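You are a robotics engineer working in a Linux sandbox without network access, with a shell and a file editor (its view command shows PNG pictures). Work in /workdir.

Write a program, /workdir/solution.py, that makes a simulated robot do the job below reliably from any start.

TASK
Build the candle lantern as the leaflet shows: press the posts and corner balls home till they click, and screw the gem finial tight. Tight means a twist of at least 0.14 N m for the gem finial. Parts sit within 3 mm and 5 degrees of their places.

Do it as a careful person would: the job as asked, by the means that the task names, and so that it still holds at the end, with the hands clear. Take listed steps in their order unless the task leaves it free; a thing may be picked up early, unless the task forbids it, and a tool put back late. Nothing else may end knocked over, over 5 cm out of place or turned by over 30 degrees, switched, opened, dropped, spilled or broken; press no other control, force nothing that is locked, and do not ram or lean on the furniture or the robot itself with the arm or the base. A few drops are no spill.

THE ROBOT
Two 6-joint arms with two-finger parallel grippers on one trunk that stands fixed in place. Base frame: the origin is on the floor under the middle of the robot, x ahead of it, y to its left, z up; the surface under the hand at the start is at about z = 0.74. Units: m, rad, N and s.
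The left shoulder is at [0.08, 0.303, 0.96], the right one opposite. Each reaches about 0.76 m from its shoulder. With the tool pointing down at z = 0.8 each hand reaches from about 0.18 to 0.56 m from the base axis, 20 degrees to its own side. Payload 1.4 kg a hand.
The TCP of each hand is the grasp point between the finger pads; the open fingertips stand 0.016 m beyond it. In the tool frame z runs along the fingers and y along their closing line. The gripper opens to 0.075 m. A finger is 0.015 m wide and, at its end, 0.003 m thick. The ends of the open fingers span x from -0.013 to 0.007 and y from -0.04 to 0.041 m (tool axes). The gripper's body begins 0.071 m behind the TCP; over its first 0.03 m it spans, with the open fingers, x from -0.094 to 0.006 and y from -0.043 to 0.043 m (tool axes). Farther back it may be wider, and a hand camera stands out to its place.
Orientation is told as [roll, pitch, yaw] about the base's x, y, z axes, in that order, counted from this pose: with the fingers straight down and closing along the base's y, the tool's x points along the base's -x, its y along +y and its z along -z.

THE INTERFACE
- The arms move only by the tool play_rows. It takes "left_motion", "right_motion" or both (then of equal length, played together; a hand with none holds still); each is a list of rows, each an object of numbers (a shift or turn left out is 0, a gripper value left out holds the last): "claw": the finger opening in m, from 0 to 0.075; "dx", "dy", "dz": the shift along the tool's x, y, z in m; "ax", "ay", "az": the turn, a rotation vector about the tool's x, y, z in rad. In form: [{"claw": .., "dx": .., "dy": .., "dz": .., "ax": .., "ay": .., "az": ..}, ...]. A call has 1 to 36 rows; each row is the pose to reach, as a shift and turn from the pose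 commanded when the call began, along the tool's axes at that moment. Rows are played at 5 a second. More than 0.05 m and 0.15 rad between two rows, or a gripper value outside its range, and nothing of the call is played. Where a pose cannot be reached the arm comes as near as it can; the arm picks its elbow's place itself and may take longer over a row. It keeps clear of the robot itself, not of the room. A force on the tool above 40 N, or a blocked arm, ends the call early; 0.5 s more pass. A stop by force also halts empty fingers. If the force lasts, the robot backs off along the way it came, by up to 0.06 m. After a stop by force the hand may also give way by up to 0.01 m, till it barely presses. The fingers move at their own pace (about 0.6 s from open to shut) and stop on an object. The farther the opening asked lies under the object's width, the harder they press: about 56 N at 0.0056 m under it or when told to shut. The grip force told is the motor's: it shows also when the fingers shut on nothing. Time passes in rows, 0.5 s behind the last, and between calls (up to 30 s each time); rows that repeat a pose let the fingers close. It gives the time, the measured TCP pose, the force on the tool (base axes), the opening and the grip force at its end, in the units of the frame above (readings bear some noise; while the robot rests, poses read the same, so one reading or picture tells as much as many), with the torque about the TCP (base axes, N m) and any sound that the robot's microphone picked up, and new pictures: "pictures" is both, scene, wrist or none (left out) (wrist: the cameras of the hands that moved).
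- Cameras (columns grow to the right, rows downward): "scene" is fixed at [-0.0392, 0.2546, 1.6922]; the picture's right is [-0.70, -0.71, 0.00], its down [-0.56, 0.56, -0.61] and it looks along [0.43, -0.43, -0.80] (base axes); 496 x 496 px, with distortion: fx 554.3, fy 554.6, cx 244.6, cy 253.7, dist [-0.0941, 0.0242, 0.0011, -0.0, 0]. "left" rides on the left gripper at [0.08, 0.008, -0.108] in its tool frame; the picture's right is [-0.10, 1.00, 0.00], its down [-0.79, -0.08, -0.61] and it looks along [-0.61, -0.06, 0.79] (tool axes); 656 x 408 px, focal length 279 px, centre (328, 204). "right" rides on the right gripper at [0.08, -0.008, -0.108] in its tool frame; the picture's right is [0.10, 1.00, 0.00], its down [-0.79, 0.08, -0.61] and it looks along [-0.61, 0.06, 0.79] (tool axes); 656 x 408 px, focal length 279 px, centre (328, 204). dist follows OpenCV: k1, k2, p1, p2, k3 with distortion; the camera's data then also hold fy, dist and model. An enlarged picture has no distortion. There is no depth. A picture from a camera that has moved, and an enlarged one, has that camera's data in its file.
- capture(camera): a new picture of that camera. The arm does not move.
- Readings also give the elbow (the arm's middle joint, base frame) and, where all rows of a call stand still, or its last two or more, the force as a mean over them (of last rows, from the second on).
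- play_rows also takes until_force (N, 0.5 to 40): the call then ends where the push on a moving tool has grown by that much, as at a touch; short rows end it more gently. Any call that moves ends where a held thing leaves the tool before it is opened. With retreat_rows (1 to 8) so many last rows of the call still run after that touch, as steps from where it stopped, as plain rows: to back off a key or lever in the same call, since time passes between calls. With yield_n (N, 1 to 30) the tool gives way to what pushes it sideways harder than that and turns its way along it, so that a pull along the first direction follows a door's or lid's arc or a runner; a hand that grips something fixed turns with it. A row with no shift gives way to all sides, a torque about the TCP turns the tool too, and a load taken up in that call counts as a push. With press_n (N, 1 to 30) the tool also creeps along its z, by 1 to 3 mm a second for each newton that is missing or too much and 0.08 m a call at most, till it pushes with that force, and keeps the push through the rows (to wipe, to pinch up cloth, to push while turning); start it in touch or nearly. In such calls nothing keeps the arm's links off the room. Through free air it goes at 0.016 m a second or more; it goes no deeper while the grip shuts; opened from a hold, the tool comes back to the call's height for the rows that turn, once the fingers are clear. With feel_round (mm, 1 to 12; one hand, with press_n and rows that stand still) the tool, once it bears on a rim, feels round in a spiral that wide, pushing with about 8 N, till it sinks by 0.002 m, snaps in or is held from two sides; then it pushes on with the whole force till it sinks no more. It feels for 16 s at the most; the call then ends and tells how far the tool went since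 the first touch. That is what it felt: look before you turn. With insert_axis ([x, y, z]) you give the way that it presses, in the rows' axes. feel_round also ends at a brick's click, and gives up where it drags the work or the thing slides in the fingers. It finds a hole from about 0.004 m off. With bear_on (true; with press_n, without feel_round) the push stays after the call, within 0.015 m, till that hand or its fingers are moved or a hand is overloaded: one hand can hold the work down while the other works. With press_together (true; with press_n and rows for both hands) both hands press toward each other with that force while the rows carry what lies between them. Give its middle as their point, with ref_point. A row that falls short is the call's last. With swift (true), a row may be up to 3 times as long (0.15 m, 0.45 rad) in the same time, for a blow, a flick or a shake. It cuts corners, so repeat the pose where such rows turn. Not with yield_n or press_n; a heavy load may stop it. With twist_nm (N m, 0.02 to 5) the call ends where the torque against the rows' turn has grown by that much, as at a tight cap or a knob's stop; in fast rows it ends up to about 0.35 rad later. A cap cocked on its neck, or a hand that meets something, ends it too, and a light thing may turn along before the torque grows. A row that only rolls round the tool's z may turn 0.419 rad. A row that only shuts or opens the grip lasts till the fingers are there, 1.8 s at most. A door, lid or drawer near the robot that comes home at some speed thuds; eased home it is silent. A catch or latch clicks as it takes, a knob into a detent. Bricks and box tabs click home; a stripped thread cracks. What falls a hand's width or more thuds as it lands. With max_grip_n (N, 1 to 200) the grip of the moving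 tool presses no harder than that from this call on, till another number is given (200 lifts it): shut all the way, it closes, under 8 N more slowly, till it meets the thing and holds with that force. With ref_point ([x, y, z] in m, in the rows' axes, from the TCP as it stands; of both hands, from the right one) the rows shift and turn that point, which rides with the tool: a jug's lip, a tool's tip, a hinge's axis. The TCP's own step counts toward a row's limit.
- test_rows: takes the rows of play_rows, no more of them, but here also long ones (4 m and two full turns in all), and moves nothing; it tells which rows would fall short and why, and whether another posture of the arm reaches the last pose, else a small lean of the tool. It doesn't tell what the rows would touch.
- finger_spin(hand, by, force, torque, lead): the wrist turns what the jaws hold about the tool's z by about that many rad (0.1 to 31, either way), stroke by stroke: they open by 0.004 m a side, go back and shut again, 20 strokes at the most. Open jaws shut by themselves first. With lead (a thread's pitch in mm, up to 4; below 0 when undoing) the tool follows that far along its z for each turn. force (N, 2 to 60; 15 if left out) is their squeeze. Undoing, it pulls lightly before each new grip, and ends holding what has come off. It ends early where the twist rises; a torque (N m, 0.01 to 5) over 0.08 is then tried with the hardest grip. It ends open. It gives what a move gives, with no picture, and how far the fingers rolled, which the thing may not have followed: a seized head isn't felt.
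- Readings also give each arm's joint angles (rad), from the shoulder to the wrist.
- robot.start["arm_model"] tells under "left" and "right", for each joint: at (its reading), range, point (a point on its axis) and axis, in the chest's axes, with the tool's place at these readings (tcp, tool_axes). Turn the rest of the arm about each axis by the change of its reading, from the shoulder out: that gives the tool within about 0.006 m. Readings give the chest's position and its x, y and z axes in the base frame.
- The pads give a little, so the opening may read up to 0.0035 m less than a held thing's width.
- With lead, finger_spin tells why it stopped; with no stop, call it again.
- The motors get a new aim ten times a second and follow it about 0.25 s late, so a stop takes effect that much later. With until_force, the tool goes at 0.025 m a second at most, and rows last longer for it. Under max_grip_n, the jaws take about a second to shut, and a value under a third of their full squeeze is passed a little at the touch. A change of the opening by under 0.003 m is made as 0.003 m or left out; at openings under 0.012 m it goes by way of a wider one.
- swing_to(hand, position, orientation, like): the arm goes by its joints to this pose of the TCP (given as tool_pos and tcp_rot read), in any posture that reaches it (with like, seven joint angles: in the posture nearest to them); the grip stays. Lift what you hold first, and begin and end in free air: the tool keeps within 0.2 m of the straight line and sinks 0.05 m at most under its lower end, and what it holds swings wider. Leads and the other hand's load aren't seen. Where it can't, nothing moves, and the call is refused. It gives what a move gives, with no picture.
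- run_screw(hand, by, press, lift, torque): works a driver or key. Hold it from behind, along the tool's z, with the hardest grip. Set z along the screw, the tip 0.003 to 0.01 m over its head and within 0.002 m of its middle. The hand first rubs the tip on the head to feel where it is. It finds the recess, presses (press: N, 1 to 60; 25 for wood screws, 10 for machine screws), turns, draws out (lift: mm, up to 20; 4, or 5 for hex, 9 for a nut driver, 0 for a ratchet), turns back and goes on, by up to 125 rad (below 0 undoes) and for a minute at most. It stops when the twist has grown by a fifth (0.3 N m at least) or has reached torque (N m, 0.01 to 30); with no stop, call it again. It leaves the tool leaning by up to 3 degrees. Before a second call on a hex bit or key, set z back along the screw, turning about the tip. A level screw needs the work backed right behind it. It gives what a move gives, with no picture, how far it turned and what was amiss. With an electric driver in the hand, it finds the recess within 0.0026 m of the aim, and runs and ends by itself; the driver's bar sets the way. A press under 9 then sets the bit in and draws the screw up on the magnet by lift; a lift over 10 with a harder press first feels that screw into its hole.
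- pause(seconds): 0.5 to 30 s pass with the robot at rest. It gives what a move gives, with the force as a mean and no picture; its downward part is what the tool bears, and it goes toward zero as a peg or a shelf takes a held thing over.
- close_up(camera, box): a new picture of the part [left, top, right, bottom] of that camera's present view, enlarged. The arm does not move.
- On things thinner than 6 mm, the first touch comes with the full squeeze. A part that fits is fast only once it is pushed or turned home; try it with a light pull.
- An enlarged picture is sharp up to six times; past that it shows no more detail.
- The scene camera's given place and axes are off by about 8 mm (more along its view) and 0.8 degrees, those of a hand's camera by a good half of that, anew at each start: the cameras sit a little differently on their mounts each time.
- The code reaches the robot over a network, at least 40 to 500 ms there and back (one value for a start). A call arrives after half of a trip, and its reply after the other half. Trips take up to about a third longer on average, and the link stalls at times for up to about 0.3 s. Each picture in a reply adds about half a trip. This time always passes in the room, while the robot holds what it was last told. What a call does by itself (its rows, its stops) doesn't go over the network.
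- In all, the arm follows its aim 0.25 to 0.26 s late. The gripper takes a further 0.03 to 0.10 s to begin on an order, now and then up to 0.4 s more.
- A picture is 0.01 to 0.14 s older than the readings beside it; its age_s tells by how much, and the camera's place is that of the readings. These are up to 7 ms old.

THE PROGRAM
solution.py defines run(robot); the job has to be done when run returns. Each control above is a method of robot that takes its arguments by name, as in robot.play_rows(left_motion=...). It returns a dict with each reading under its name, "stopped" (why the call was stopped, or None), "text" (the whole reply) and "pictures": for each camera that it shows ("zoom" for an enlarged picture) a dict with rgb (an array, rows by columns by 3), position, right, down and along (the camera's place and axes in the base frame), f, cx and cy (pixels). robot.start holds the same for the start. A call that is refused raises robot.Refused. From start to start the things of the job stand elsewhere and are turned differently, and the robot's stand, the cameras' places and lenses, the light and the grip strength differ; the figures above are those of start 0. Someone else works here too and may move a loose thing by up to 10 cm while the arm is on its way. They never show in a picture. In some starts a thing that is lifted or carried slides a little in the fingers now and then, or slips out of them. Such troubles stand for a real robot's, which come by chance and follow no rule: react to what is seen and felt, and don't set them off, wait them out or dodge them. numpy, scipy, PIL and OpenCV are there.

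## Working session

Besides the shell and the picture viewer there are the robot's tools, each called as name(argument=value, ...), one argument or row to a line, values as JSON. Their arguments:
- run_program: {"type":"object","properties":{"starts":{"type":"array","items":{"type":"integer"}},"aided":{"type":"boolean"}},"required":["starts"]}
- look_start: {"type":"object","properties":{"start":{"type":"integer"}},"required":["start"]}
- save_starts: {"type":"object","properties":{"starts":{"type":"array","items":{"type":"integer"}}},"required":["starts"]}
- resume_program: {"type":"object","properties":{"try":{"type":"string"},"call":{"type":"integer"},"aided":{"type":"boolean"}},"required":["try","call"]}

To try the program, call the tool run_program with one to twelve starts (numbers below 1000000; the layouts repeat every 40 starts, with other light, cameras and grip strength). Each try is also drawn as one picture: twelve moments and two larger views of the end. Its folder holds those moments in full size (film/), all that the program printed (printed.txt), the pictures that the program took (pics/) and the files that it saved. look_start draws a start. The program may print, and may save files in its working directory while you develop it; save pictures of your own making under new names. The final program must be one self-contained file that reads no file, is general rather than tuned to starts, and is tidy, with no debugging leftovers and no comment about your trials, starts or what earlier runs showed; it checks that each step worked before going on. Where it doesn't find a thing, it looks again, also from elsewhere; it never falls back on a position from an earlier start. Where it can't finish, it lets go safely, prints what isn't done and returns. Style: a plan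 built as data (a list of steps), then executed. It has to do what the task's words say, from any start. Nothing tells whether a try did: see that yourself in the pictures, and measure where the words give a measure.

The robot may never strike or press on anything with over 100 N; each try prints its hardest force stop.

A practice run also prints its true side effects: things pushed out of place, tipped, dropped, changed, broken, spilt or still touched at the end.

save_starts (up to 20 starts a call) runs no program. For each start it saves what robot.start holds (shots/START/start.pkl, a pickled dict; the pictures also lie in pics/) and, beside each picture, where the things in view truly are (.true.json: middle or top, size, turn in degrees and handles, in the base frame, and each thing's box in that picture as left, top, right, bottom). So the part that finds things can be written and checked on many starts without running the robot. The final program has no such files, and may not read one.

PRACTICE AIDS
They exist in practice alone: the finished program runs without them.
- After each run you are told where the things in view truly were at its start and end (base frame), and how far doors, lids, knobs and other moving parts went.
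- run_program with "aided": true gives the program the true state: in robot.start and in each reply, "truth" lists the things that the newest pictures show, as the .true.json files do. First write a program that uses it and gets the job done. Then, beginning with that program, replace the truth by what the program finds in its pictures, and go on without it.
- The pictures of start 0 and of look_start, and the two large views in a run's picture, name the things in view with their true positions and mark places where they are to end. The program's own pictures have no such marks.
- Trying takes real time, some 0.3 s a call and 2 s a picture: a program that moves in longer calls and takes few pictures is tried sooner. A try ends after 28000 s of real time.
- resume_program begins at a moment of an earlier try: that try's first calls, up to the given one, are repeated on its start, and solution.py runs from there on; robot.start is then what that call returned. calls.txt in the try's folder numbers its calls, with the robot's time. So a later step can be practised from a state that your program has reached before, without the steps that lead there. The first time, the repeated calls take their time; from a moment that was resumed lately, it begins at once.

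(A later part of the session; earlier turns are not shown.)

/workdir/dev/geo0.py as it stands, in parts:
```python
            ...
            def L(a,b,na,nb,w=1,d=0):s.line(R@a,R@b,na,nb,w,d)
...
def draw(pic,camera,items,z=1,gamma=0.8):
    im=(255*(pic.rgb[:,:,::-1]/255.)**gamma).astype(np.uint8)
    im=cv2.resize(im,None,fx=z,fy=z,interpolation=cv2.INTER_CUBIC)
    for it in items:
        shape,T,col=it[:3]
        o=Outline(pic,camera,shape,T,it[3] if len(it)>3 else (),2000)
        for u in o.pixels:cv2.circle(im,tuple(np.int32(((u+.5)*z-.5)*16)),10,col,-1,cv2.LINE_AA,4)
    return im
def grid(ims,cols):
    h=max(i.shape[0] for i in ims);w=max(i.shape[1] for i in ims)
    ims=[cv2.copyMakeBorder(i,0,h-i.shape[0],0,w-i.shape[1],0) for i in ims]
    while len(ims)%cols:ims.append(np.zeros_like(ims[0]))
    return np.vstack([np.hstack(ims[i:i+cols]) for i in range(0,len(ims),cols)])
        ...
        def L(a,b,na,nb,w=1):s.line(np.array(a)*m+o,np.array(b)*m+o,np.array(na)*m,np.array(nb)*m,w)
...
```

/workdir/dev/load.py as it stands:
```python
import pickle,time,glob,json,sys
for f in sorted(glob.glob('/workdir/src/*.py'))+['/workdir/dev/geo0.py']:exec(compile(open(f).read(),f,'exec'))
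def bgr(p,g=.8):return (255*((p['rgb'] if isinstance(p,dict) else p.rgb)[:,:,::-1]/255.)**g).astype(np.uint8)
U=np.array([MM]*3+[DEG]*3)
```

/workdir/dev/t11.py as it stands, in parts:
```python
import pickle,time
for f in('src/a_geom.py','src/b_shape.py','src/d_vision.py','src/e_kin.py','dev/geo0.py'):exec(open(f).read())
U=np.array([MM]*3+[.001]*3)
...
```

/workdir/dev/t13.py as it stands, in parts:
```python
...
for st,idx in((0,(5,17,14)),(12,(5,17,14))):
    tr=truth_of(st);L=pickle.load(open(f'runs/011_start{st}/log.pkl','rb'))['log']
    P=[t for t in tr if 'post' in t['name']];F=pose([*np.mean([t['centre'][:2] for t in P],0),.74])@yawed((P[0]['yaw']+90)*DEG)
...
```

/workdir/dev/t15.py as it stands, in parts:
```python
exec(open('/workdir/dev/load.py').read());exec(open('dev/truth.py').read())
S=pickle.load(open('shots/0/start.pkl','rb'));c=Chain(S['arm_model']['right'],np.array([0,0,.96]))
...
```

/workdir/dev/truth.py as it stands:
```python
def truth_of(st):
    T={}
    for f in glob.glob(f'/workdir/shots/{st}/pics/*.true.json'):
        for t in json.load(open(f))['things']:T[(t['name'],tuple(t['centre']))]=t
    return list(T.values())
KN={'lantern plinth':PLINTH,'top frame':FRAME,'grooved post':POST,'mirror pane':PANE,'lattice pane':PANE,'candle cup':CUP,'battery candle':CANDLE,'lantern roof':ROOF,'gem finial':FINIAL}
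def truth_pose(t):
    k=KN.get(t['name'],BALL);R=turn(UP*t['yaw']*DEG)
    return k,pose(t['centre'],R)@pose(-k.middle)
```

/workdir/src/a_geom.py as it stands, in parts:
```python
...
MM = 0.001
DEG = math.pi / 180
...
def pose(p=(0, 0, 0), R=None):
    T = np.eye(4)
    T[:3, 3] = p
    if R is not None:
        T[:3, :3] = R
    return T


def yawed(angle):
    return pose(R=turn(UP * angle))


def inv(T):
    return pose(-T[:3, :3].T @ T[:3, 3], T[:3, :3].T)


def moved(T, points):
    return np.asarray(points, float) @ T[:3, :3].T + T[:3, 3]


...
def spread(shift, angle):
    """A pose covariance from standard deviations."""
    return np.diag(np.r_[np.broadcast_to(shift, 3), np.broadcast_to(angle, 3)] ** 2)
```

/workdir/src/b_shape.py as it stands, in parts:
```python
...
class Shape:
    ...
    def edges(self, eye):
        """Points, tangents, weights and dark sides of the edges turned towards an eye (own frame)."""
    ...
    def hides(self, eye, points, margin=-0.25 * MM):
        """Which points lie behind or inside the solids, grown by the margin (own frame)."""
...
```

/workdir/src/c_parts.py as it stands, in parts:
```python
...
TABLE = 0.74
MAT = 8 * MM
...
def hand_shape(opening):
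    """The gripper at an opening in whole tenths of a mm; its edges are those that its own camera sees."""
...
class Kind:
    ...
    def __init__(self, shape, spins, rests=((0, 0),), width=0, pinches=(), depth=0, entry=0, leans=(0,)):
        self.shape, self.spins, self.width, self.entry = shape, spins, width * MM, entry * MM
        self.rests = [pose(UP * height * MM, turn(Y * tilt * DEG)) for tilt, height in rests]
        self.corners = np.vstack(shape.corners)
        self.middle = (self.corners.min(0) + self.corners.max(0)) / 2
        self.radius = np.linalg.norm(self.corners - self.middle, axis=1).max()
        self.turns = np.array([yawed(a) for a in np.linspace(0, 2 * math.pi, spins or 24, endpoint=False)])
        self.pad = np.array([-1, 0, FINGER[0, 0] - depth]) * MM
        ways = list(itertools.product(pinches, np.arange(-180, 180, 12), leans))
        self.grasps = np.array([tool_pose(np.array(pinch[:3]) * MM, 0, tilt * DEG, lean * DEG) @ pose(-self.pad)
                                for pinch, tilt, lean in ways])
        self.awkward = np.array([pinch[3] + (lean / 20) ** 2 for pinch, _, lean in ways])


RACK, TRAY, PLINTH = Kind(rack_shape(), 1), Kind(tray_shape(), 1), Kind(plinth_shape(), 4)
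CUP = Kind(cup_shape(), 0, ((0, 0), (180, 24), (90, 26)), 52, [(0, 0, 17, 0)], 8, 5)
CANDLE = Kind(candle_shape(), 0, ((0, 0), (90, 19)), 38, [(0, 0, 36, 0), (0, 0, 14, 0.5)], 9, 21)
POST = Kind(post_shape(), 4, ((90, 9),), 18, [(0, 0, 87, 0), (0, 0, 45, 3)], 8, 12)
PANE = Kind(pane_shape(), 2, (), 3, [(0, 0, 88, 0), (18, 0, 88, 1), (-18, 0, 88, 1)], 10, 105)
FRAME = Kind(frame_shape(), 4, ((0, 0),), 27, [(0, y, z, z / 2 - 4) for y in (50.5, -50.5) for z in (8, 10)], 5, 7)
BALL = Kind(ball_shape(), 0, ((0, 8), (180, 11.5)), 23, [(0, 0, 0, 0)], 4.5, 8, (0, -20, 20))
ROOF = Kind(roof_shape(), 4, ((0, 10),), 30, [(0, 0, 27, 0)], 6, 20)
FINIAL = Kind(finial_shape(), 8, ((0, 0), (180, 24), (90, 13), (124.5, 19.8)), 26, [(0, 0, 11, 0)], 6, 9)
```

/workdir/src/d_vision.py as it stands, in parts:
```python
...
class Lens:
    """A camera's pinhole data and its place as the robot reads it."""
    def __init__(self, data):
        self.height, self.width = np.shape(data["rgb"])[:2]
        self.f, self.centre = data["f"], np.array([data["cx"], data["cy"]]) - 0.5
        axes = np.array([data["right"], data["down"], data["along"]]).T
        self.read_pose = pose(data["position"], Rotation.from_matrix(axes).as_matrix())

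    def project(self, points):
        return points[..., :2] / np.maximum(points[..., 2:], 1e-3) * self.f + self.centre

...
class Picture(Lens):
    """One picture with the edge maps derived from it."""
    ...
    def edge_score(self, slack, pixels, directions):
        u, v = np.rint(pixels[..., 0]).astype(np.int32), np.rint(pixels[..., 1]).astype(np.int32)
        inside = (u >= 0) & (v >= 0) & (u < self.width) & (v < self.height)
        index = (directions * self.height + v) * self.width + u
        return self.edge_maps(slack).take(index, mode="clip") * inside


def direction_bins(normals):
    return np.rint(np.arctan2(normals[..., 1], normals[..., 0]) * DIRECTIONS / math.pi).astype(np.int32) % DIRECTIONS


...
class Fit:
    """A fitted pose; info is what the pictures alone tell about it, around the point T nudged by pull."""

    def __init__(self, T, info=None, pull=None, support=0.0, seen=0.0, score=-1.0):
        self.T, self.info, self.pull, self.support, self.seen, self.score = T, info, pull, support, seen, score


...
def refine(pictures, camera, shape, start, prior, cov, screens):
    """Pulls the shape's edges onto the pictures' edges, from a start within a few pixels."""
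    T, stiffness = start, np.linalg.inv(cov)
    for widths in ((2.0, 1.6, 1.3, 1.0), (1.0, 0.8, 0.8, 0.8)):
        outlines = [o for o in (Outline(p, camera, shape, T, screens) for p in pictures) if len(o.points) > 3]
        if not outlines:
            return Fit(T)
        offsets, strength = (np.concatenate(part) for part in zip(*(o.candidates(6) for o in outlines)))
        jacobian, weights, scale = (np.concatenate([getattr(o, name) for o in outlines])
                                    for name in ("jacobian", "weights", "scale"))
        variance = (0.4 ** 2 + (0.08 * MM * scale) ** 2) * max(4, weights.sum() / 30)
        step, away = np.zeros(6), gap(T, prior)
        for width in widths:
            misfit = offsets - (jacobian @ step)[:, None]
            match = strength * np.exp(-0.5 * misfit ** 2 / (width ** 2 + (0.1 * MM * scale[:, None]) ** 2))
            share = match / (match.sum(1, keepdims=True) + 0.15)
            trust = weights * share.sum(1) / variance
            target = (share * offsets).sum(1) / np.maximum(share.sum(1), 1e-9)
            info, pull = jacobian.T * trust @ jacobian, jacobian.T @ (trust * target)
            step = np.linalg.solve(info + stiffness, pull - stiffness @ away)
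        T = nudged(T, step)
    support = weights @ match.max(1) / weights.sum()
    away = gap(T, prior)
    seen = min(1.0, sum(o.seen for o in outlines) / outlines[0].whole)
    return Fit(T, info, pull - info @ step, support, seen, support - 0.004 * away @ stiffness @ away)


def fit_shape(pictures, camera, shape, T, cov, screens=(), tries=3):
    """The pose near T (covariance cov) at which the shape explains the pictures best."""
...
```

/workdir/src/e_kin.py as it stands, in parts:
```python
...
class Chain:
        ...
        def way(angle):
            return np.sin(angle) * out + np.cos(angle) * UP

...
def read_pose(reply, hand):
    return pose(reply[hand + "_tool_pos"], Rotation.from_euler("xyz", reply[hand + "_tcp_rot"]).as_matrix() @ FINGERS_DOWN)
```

View /workdir/tmp/a.png

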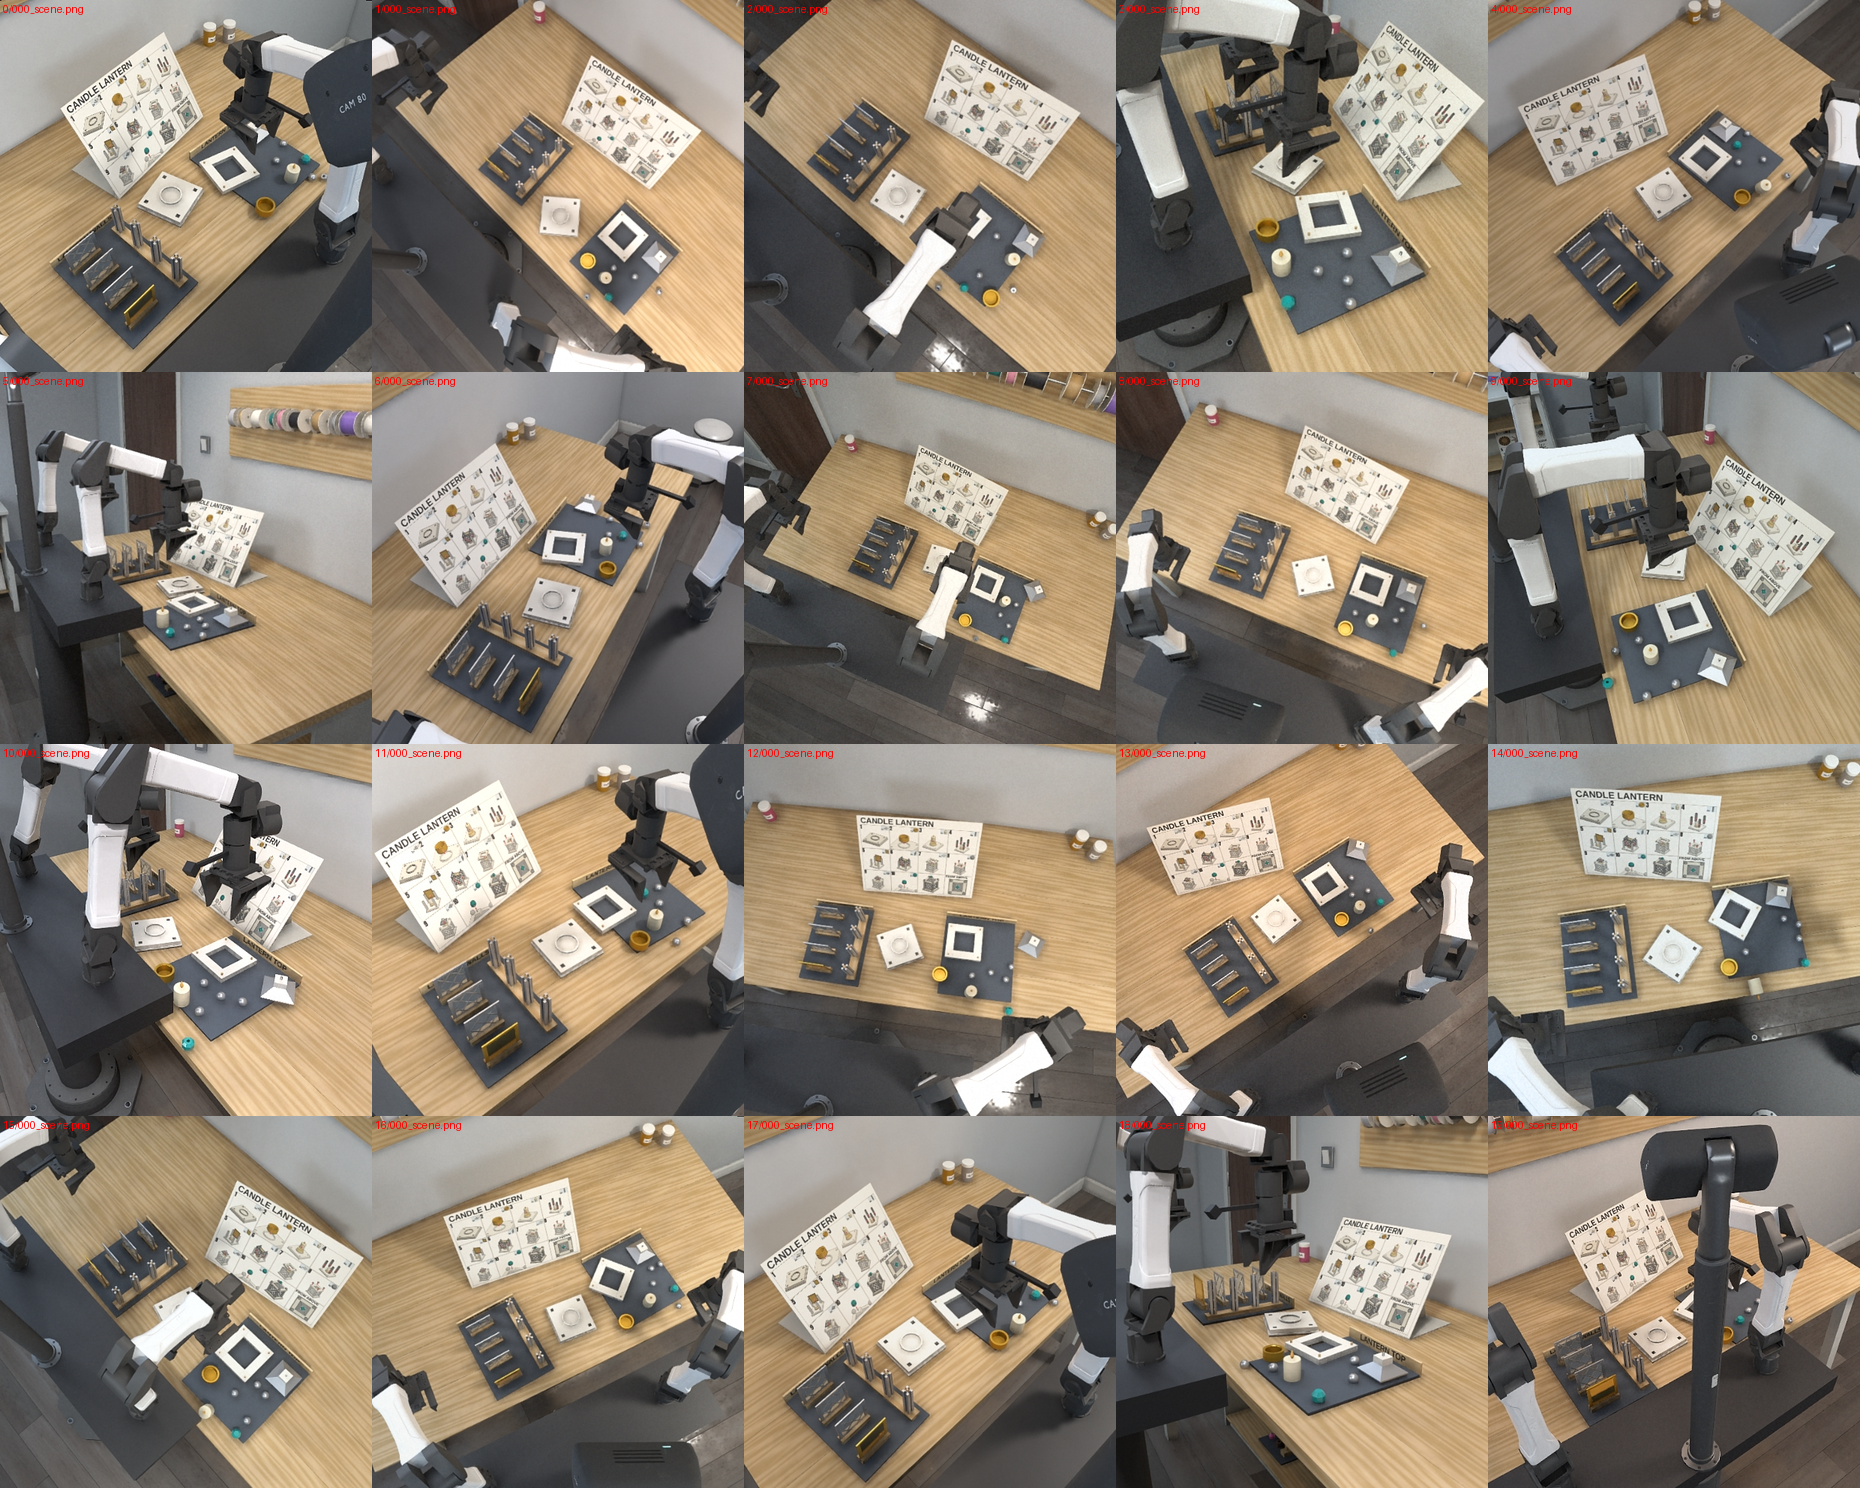

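```bash
cd /workdir
python - <<'E'
import re
p='src/d_vision.py';s=open(p).read()
s=s.replace('''    def __init__(self, T, info=None, pull=None, support=0.0, seen=0.0, score=-1.0):
        self.T, self.info, self.pull, self.support, self.seen, self.score = T, info, pull, support, seen, score
''','''    def __init__(self, T, info=None, pull=None, support=0.0, seen=0.0, length=0.0, surprise=0.0):
        self.T, self.info, self.pull, self.support, self.seen = T, info, pull, support, seen
        self.score = support - 0.004 * surprise
        self.evidence = length * (self.score - 0.4)
''')
s=s.replace("return Fit(T, info, pull - info @ step, support, seen, support - 0.004 * away @ stiffness @ away)","return Fit(T, info, pull - info @ step, support, seen, sum(o.seen for o in outlines), away @ stiffness @ away)")
s+='''

def sightings(picture, camera, kind, rests, allowed):
    """Poses on the table whose outline matches the picture: (score, pose) of the best place and attitude pairs."""
    eye, axes = camera[:3, 3], camera[:3, :3]
    size = kind.radius * picture.f / (1.15 * (eye[2] - TABLE))
    slack = int(np.clip(2 ** round(math.log2(size / 9)), 2, 8))
    pixels = np.mgrid[0:picture.width:slack, 0:picture.height:slack].reshape(2, -1).T
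    rays = picture.rays(pixels) @ axes.T
    tiles = np.floor(pixels / (0.4 * picture.f)) @ [1, 100]
    found = []
    for number, rest in enumerate(rests):
        spots = eye + rays * (TABLE + kind.floor + moved(rest, kind.middle)[2] - eye[2]) / np.minimum(rays[:, 2:], -0.05)
        usable = allowed(spots)
        for tile, yaw in itertools.product(np.unique(tiles[usable]), kind.yaws(rest, 1.3 * slack / min(size, 90))):
            here = spots[usable & (tiles == tile)]
            T = pose(here.mean(0), (yawed(yaw) @ rest)[:3, :3]) @ pose(-kind.middle)
            own_eye = moved(inv(T), eye)
            points, tangents, weights, _ = kind.shape.edges(own_eye)
            marks = np.searchsorted(np.cumsum(weights), (np.arange(70) + 0.5) / 70 * weights.sum())
            marks = marks[~kind.shape.hides(own_eye, points[marks])]
            seen = (moved(T, points[marks]) - eye) @ axes
            along = picture.project(seen + MM * tangents[marks] @ T[:3, :3].T @ axes) - picture.project(seen)
            shifted = seen.astype(np.float32) + ((here - here.mean(0)) @ axes).astype(np.float32)[:, None]
            score = picture.edge_score(slack, picture.project(shifted), direction_bins(along[:, ::-1] * [1, -1])).mean(1)
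            for _ in range(3):
                best = score.argmax()
                found.append((score[best], number, pose(here[best] - here.mean(0)) @ T))
                score[np.linalg.norm(here - here[best], axis=1) < 0.7 * kind.radius] = -1
    kept = []
    for score, number, T in sorted(found, key=lambda entry: -entry[0])[:300]:
        middle = moved(T, kind.middle)
        if score > 0 and all(number != n or np.linalg.norm(middle - m) > 0.7 * kind.radius for _, _, n, m in kept):
            kept.append((score, T, number, middle))
    return [entry[:2] for entry in kept]
'''
s=s.replace('''        self.f, self.centre = data["f"], np.array([data["cx"], data["cy"]]) - 0.5''','''        self.f, self.centre = float(data["f"]), np.float32([data["cx"], data["cy"]]) - 0.5''')
open(p,'w').write(s)
p='src/c_parts.py';s=open(p).read()
s=s.replace('''        self.awkward = np.array([pinch[3] + (lean / 20) ** 2 for pinch, _, lean in ways])
''','''        self.awkward = np.array([pinch[3] + (lean / 20) ** 2 for pinch, _, lean in ways])
        self.floor = MAT / 2 if pinches else 0

    def yaws(self, rest, step):
        """The turns about the vertical that are worth telling apart when it lies in this way."""
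        upright = abs(rest[2, 2]) > 0.99
        span = {0: 0, 1: 40 * DEG}.get(self.spins, 2 * math.pi / max(self.spins, 1)) if upright else 2 * math.pi
        count = max(1, math.ceil(span / step))
        return (np.arange(count) - count // 2) * span / count
''')
open(p,'w').write(s)
E
cat > dev/t16.py <<'E'
exec(open('/workdir/dev/load.py').read());exec(open('dev/truth.py').read())
KINDS=dict(RACK=RACK,TRAY=TRAY,PLINTH=PLINTH,FRAME=FRAME,ROOF=ROOF,CUP=CUP,CANDLE=CANDLE,BALL=BALL,FINIAL=FINIAL)
st=int(sys.argv[1]);D=pickle.load(open(f'runs/011_start{st}/log.pkl','rb'));L=[e for e in D['log'] if e['tag']=='view'][::3]
ims=[]
def allowed(p):return (p[:,0]>.12)&(p[:,0]<.66)&(abs(p[:,1])<.8)
for n in(1,3,4,5):
    e=L[n];pic=Picture(e['pic']);cam=pic.read_pose;items=[];txt=[]
    tool=cam@inv(inv(read_pose(D['start'],e['h']))@Lens(D['start']['pictures'][e['h']]).read_pose)
    scr=[(hand_shape(120),tool,4*MM)]
    for name,k in KINDS.items():
        t0=time.time();S=sightings(pic,cam,k,k.rests[:1],allowed)[:6 if k is BALL else 3];t1=time.time();out=[]
        for sc,T in S:
            f=fit_shape([pic],cam,k.shape,T,spread([6*MM,6*MM,10*MM],[4*DEG,4*DEG,4*DEG]),scr,2)
            out.append('%.2f/%.2f'%(sc,f.support))
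            if f.support>.4:
                items.append((k.shape,f.T,(0,0,255) if f.support>.55 else (255,0,0)));txt.append((name[:4]+'%d'%(100*f.support),pic.project(moved(inv(cam),f.T[:3,3]))))
        print(n,name,'%.1fs %.1fs'%(t1-t0,time.time()-t1),' '.join(out))
    im=draw(pic,cam,items,1.4)
    for t,u in txt:cv2.putText(im,t,tuple(np.int32(u*1.4+[8,-8])),0,.45,(0,255,0),1)
    ims.append(im)
cv2.imwrite('tmp/a.png',grid(ims,2))
E
python dev/t16.py 0
```

```text
1 RACK 0.5s 0.4s 0.39/0.55 0.33/0.24 0.32/0.19
1 TRAY 0.2s 0.3s 0.39/0.30 0.38/0.46 0.34/0.25
1 PLINTH 0.3s 0.2s 0.58/0.53 0.53/0.42 0.36/0.11
1 FRAME 0.5s 0.2s 0.62/0.79 0.50/0.49 0.39/0.46
1 ROOF 0.8s 0.1s 0.36/0.43 0.32/0.32 0.31/0.24
1 CUP 0.2s 0.1s 0.50/0.77 0.40/0.43 0.30/0.43
1 CANDLE 0.2s 0.1s 0.29/0.33 0.28/0.34 0.26/0.24
1 BALL 0.2s 0.1s 0.47/0.44 0.41/0.00 0.40/0.20 0.40/0.63 0.39/0.38 0.35/0.00
1 FINIAL 0.5s 0.0s 0.35/0.64 0.31/0.00 0.31/0.25
3 RACK 0.3s 0.2s 0.33/0.25 0.29/0.31 0.28/0.22
3 TRAY 0.1s 0.2s 0.45/0.61 0.37/0.36 0.36/0.23
3 PLINTH 0.2s 0.1s 0.57/0.54 0.44/0.38 0.33/0.19
3 FRAME 0.3s 0.2s 0.58/0.72 0.46/0.46 0.35/0.37
3 ROOF 0.5s 0.1s 0.41/0.52 0.33/0.85 0.31/0.00
3 CUP 0.2s 0.1s 0.64/0.72 0.58/0.39 0.37/0.52
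3 CANDLE 0.1s 0.1s 0.68/0.89 0.34/0.39 0.30/0.16
3 BALL 0.1s 0.1s 0.72/0.33 0.70/0.32 0.69/0.58 0.57/0.50 0.51/0.44 0.46/0.00
3 FINIAL 0.3s 0.1s 0.39/0.35 0.32/0.00 0.32/0.18
4 RACK 0.3s 0.2s 0.45/0.40 0.29/0.29 0.28/0.17
4 TRAY 0.1s 0.2s 0.43/0.52 0.37/0.53 0.36/0.45
4 PLINTH 0.3s 0.2s 0.46/0.45 0.45/0.59 0.36/0.16
4 FRAME 0.4s 0.2s 0.55/0.81 0.37/0.14 0.36/0.16
4 ROOF 0.6s 0.1s 0.59/0.68 0.36/0.31 0.35/0.31
4 CUP 0.1s 0.1s 0.76/0.87 0.43/0.44 0.37/0.82
4 CANDLE 0.2s 0.1s 0.75/0.88 0.54/0.73 0.37/0.38
4 BALL 0.1s 0.1s 0.60/0.25 0.57/0.50 0.54/0.39 0.45/0.32 0.44/0.41 0.43/0.23
4 FINIAL 0.4s 0.0s 0.36/0.39 0.34/0.33 0.33/0.00
5 RACK 0.3s 0.2s 0.47/0.54 0.31/0.17 0.31/0.42
5 TRAY 0.1s 0.2s 0.40/0.35 0.34/0.46 0.33/0.40
5 PLINTH 0.2s 0.1s 0.59/0.55 0.50/0.41 0.36/0.19
5 FRAME 0.3s 0.2s 0.59/0.81 0.49/0.49 0.36/0.20
5 ROOF 0.6s 0.1s 0.39/0.32 0.35/0.38 0.34/0.32
5 CUP 0.1s 0.1s 0.65/0.76 0.45/0.45 0.30/0.30
5 CANDLE 0.2s 0.1s 0.32/0.56 0.31/0.39 0.31/0.30
5 BALL 0.1s 0.1s 0.45/0.25 0.45/0.00 0.44/0.33 0.43/0.39 0.39/0.43 0.38/0.32
5 FINIAL 0.4s 0.0s 0.39/0.00 0.32/0.26 0.32/0.37
```

View /workdir/tmp/a.png

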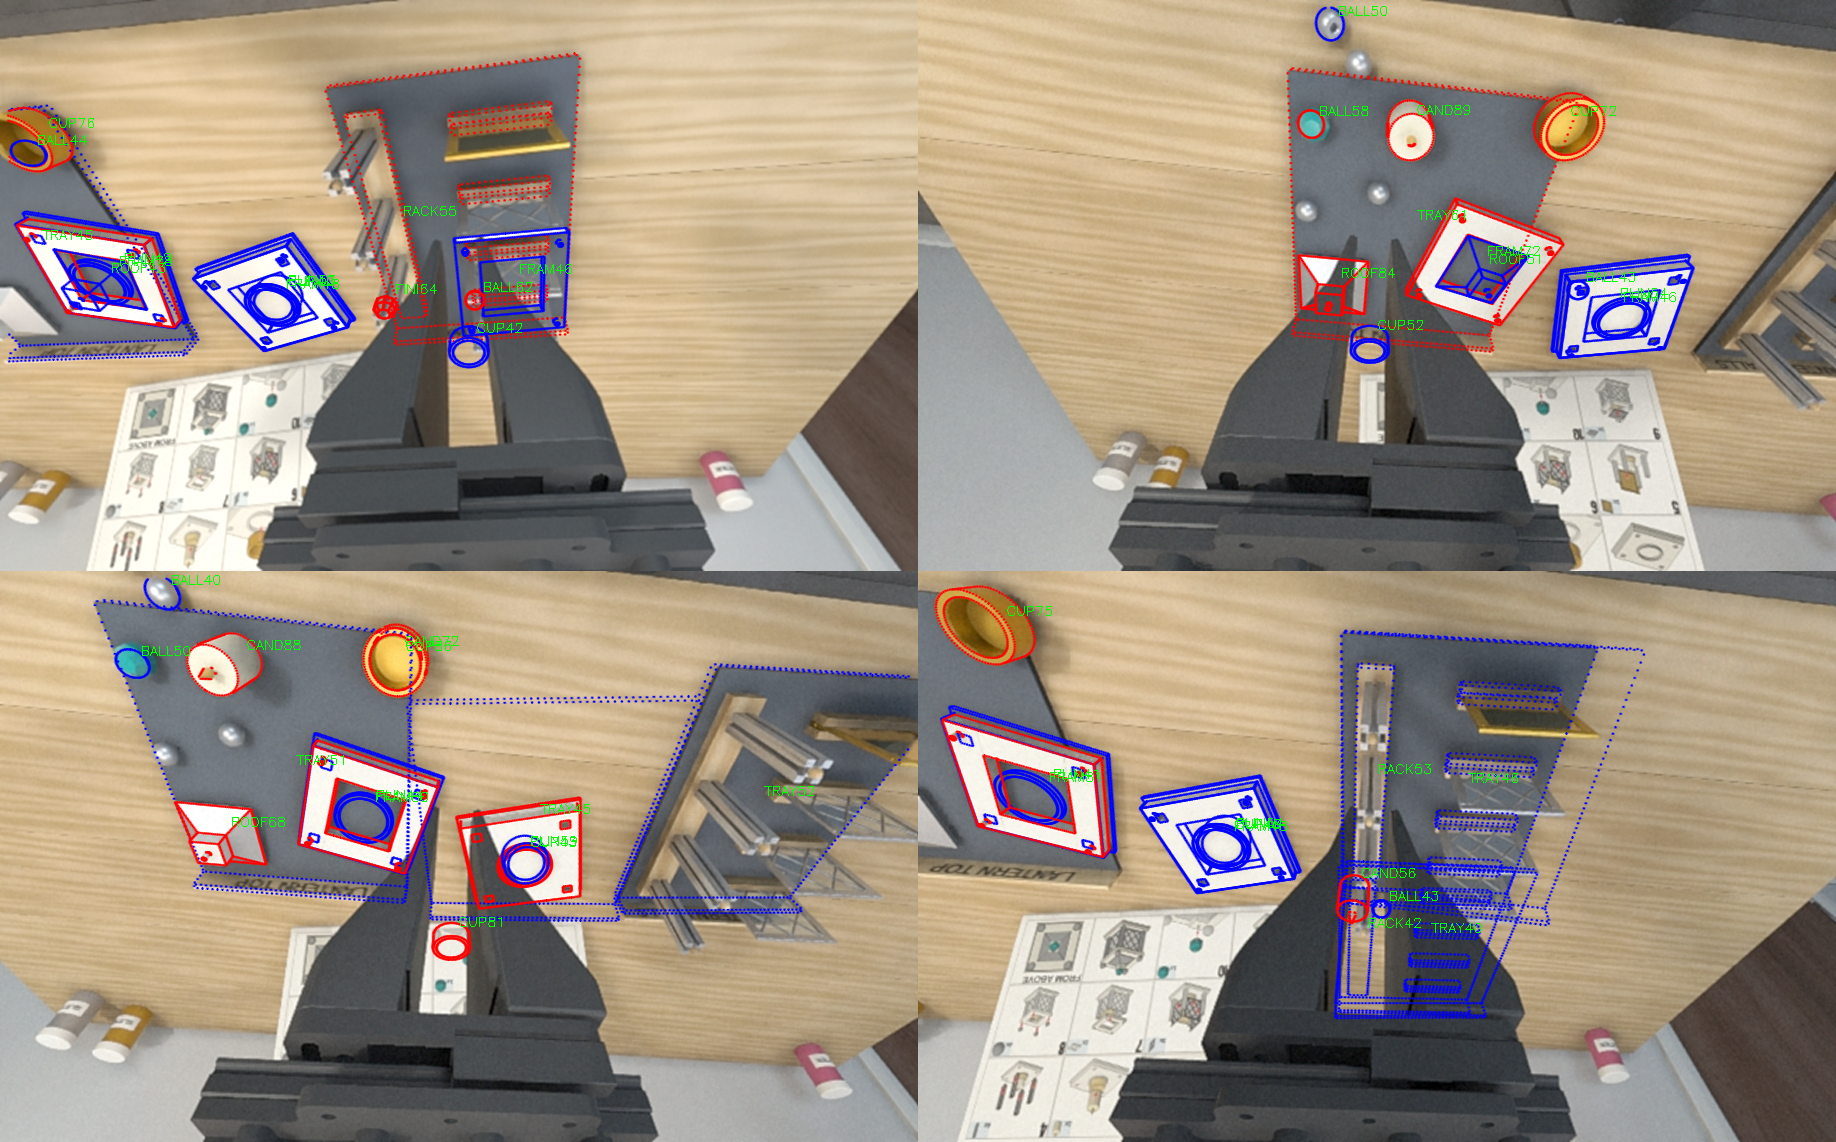

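```bash
cd /workdir && cat > dev/t17.py <<'E'
exec(open('/workdir/dev/load.py').read())
ims=[]
for st,ns in((0,(9,10,11)),(10,(9,10,11)),(12,(9,10,3)),(14,(12,13,14))):
    D=pickle.load(open(f'runs/011_start{st}/log.pkl','rb'));L=[e for e in D['log'] if e['tag']=='view']
    ims+=[bgr(L[n]['pic'],1) for n in ns]
cv2.imwrite('tmp/a.png',grid(ims,3))
E
python dev/t17.py
```

```text
(no output)
```

View /workdir/tmp/a.png

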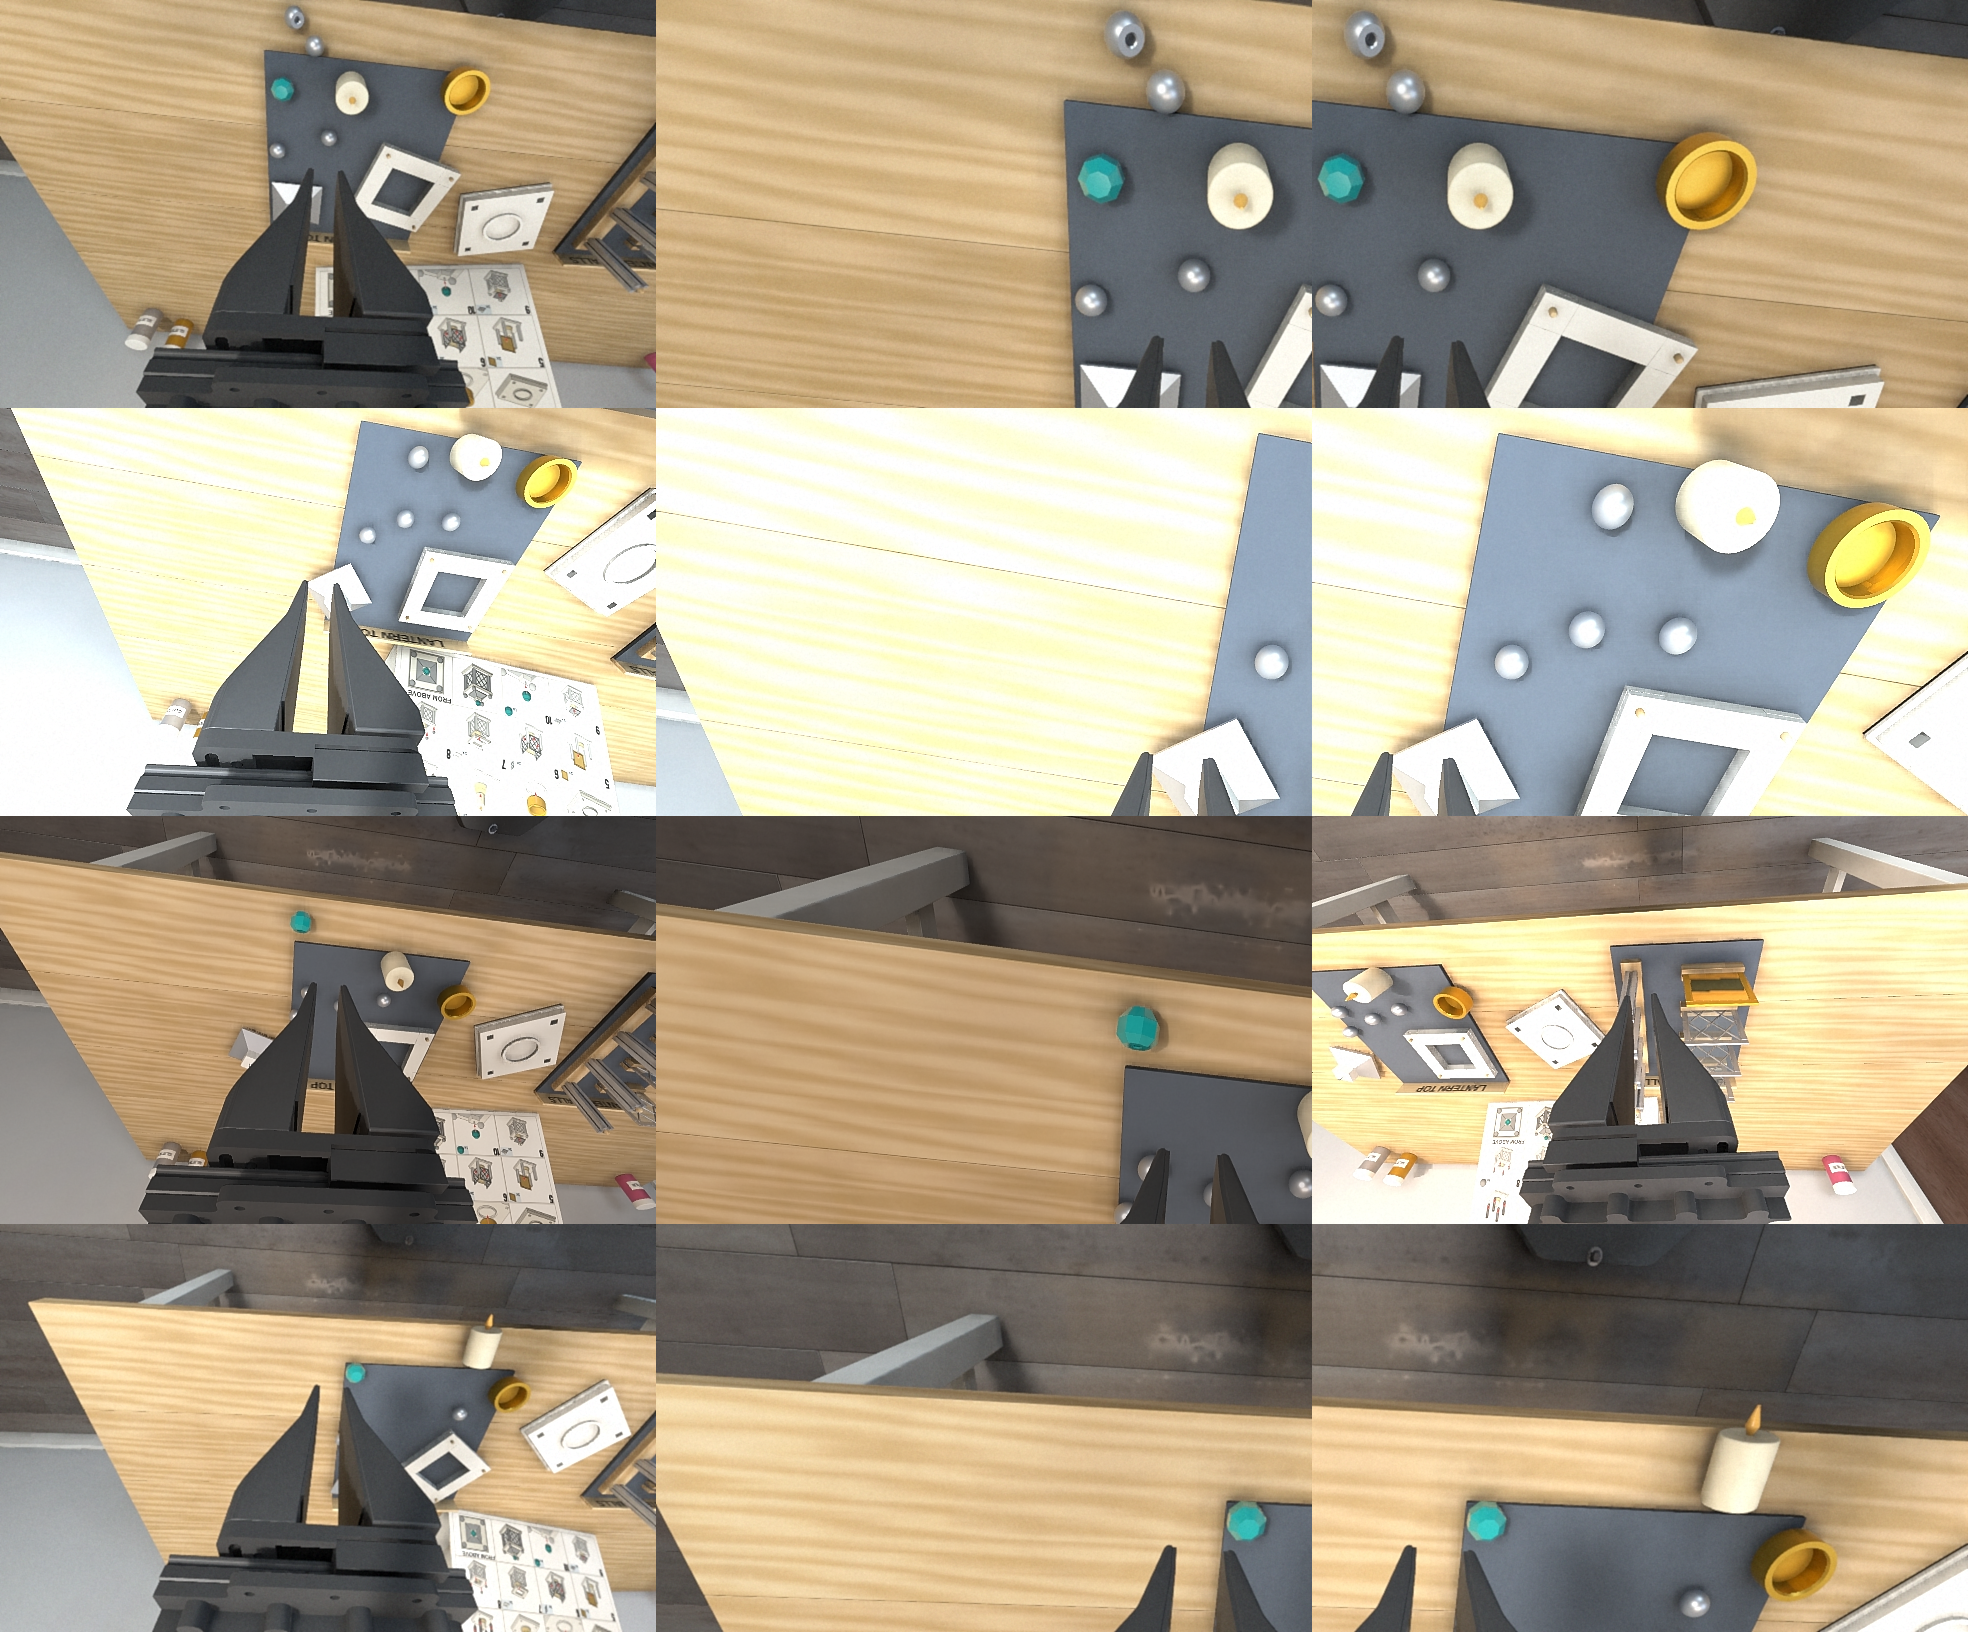

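```bash
cd /workdir && cat > dev/t18.py <<'E'
exec(open('/workdir/dev/load.py').read());exec(open('dev/truth.py').read())
R={}
for st in range(20):
    S=pickle.load(open(f'shots/{st}/start.pkl','rb'))
    for h in('left','right'):
        rgb=np.float32(S['pictures'][h]['rgb']);lum=rgb.mean(2);w=(rgb[...,0]-rgb[...,2])/(rgb[...,0]+rgb[...,2]+10)
        ref=np.percentile(lum,75);R.setdefault('wood',[]).append((np.median(w[(lum>.85*ref)&(lum<1.1*ref)]),ref))
        R.setdefault('hand',[]).append((np.median(w[345:365,250:400]),np.median(lum[345:365,250:400])/ref))
        f=glob.glob(f'shots/{st}/pics/*{h}.true.json')
        if not f:continue
        for t in json.load(open(f[0]))['things']:
            b=t.get('box') or t.get('picture_box')
            if b is None:print(t);sys.exit()
            k=KN.get(t['name'],BALL);n=t['name'] if k is not BALL else 'ball'
            l,tp,r,bt=b;cx,cy=(l+r)/2,(tp+bt)/2;a,c=(r-l)*.2,(bt-tp)*.2
            sl=np.s_[int(cy-c):int(cy+c)+1,int(cx-a):int(cx+a)+1]
            if cy<165 and l>1 and tp>1 and r<654:R.setdefault(n,[]).append((np.median(w[sl]),np.median(lum[sl])/ref))
for n,v in R.items():v=np.array(v);print(n,len(v),'warm',np.percentile(v[:,0],[0,10,50,90,100]),'light',np.percentile(v[:,1],[0,10,50,90,100]))
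E
python dev/t18.py
```

```text
{'name': 'candle cup', 'centre': [0.275, -0.359, 0.76], 'size': [0.052, 0.052, 0.024], 'yaw': 64.0, 'tilt': 0, 'foot_top_z': [0.748, 0.772]}
```

```bash
cd /workdir && python - <<'E'
import json,glob
f=glob.glob('shots/0/pics/*right.true.json')[0];d=json.load(open(f));print(d.keys());print(json.dumps(d)[:1500])
E
```

```text
dict_keys(['time_s', 'things'])
{"time_s": 0.0, "things": [{"name": "lantern plinth", "centre": [0.487, -0.206, 0.753], "size": [0.14, 0.14, 0.026], "yaw": -164.0, "tilt": 0, "foot_top_z": [0.74, 0.766], "box": [386, 152, 499, 245]}, {"name": "mirror pane", "centre": [0.289, 0.076, 0.797], "size": [0.088, 0.003, 0.098], "yaw": -88.0, "tilt": 2, "foot_top_z": [0.748, 0.846]}, {"name": "lattice pane", "centre": [0.357, 0.078, 0.797], "size": [0.088, 0.003, 0.098], "yaw": -88.0, "tilt": 2, "foot_top_z": [0.748, 0.846]}, {"name": "lattice pane", "centre": [0.425, 0.081, 0.797], "size": [0.088, 0.003, 0.098], "yaw": -88.0, "tilt": 2, "foot_top_z": [0.748, 0.846], "box": [629, 186, 656, 206]}, {"name": "lattice pane", "centre": [0.493, 0.084, 0.797], "size": [0.088, 0.003, 0.098], "yaw": -88.0, "tilt": 2, "foot_top_z": [0.748, 0.846], "box": [596, 224, 656, 277]}, {"name": "candle cup", "centre": [0.275, -0.359, 0.76], "size": [0.052, 0.052, 0.024], "yaw": 64.0, "tilt": 0, "foot_top_z": [0.748, 0.772], "box": [330, 0, 390, 50]}, {"name": "battery candle", "centre": [0.289, -0.499, 0.781], "size": [0.038, 0.038, 0.067], "yaw": -176.0, "tilt": 0, "foot_top_z": [0.748, 0.815], "box": [166, 0, 230, 44]}, {"name": "top frame", "centre": [0.437, -0.395, 0.759], "size": [0.128, 0.128, 0.022], "yaw": -15.0, "tilt": 0, "foot_top_z": [0.748, 0.77], "box": [251, 95, 378, 216]}, {"name": "lantern roof", "centre": [0.483, -0.562, 0.774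], "size": [0.08, 0.08, 0.053], "yaw": -90.0, "tilt": 0, "foot_top_z": [0.748, 0.801], "box"
```

```bash
cd /workdir && sed -i 's/if b is None:print(t);sys.exit()/if b is None:continue/' dev/t18.py && python dev/t18.py
```

```text
wood 40 warm [0.036 0.176 0.214 0.237 0.259] light [133.    139.167 156.    178.933 251.667]
hand 40 warm [-0.082 -0.049 -0.009  0.058  0.158] light [0.25  0.278 0.339 0.752 1.302]
lattice pane 5 warm [-0.045 -0.04  -0.018 -0.008 -0.006] light [0.557 0.56  0.581 0.614 0.621]
top frame 4 warm [-0.096 -0.083 -0.05  -0.036 -0.031] light [0.547 0.549 0.562 0.597 0.609]
ball 20 warm [-0.052 -0.026 -0.008  0.013  0.05 ] light [0.68  0.98  1.126 1.199 1.282]
mirror pane 3 warm [0.122 0.13  0.164 0.305 0.34 ] light [0.288 0.307 0.384 0.616 0.674]
lantern plinth 5 warm [0.026 0.028 0.051 0.058 0.059] light [1.165 1.24  1.39  1.431 1.452]
candle cup 10 warm [0.501 0.55  0.578 0.626 0.644] light [0.586 0.61  0.875 1.01  1.018]
gem finial 7 warm [-0.582 -0.577 -0.548 -0.485 -0.484] light [0.618 0.635 0.689 0.724 0.733]
grooved post 5 warm [0.044 0.046 0.049 0.084 0.104] light [0.542 0.56  0.613 0.677 0.707]
battery candle 7 warm [0.022 0.038 0.068 0.122 0.129] light [0.874 1.126 1.367 1.462 1.537]
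lantern roof 2 warm [0.    0.    0.001 0.002 0.003] light [1.012 1.017 1.038 1.06  1.065]
```

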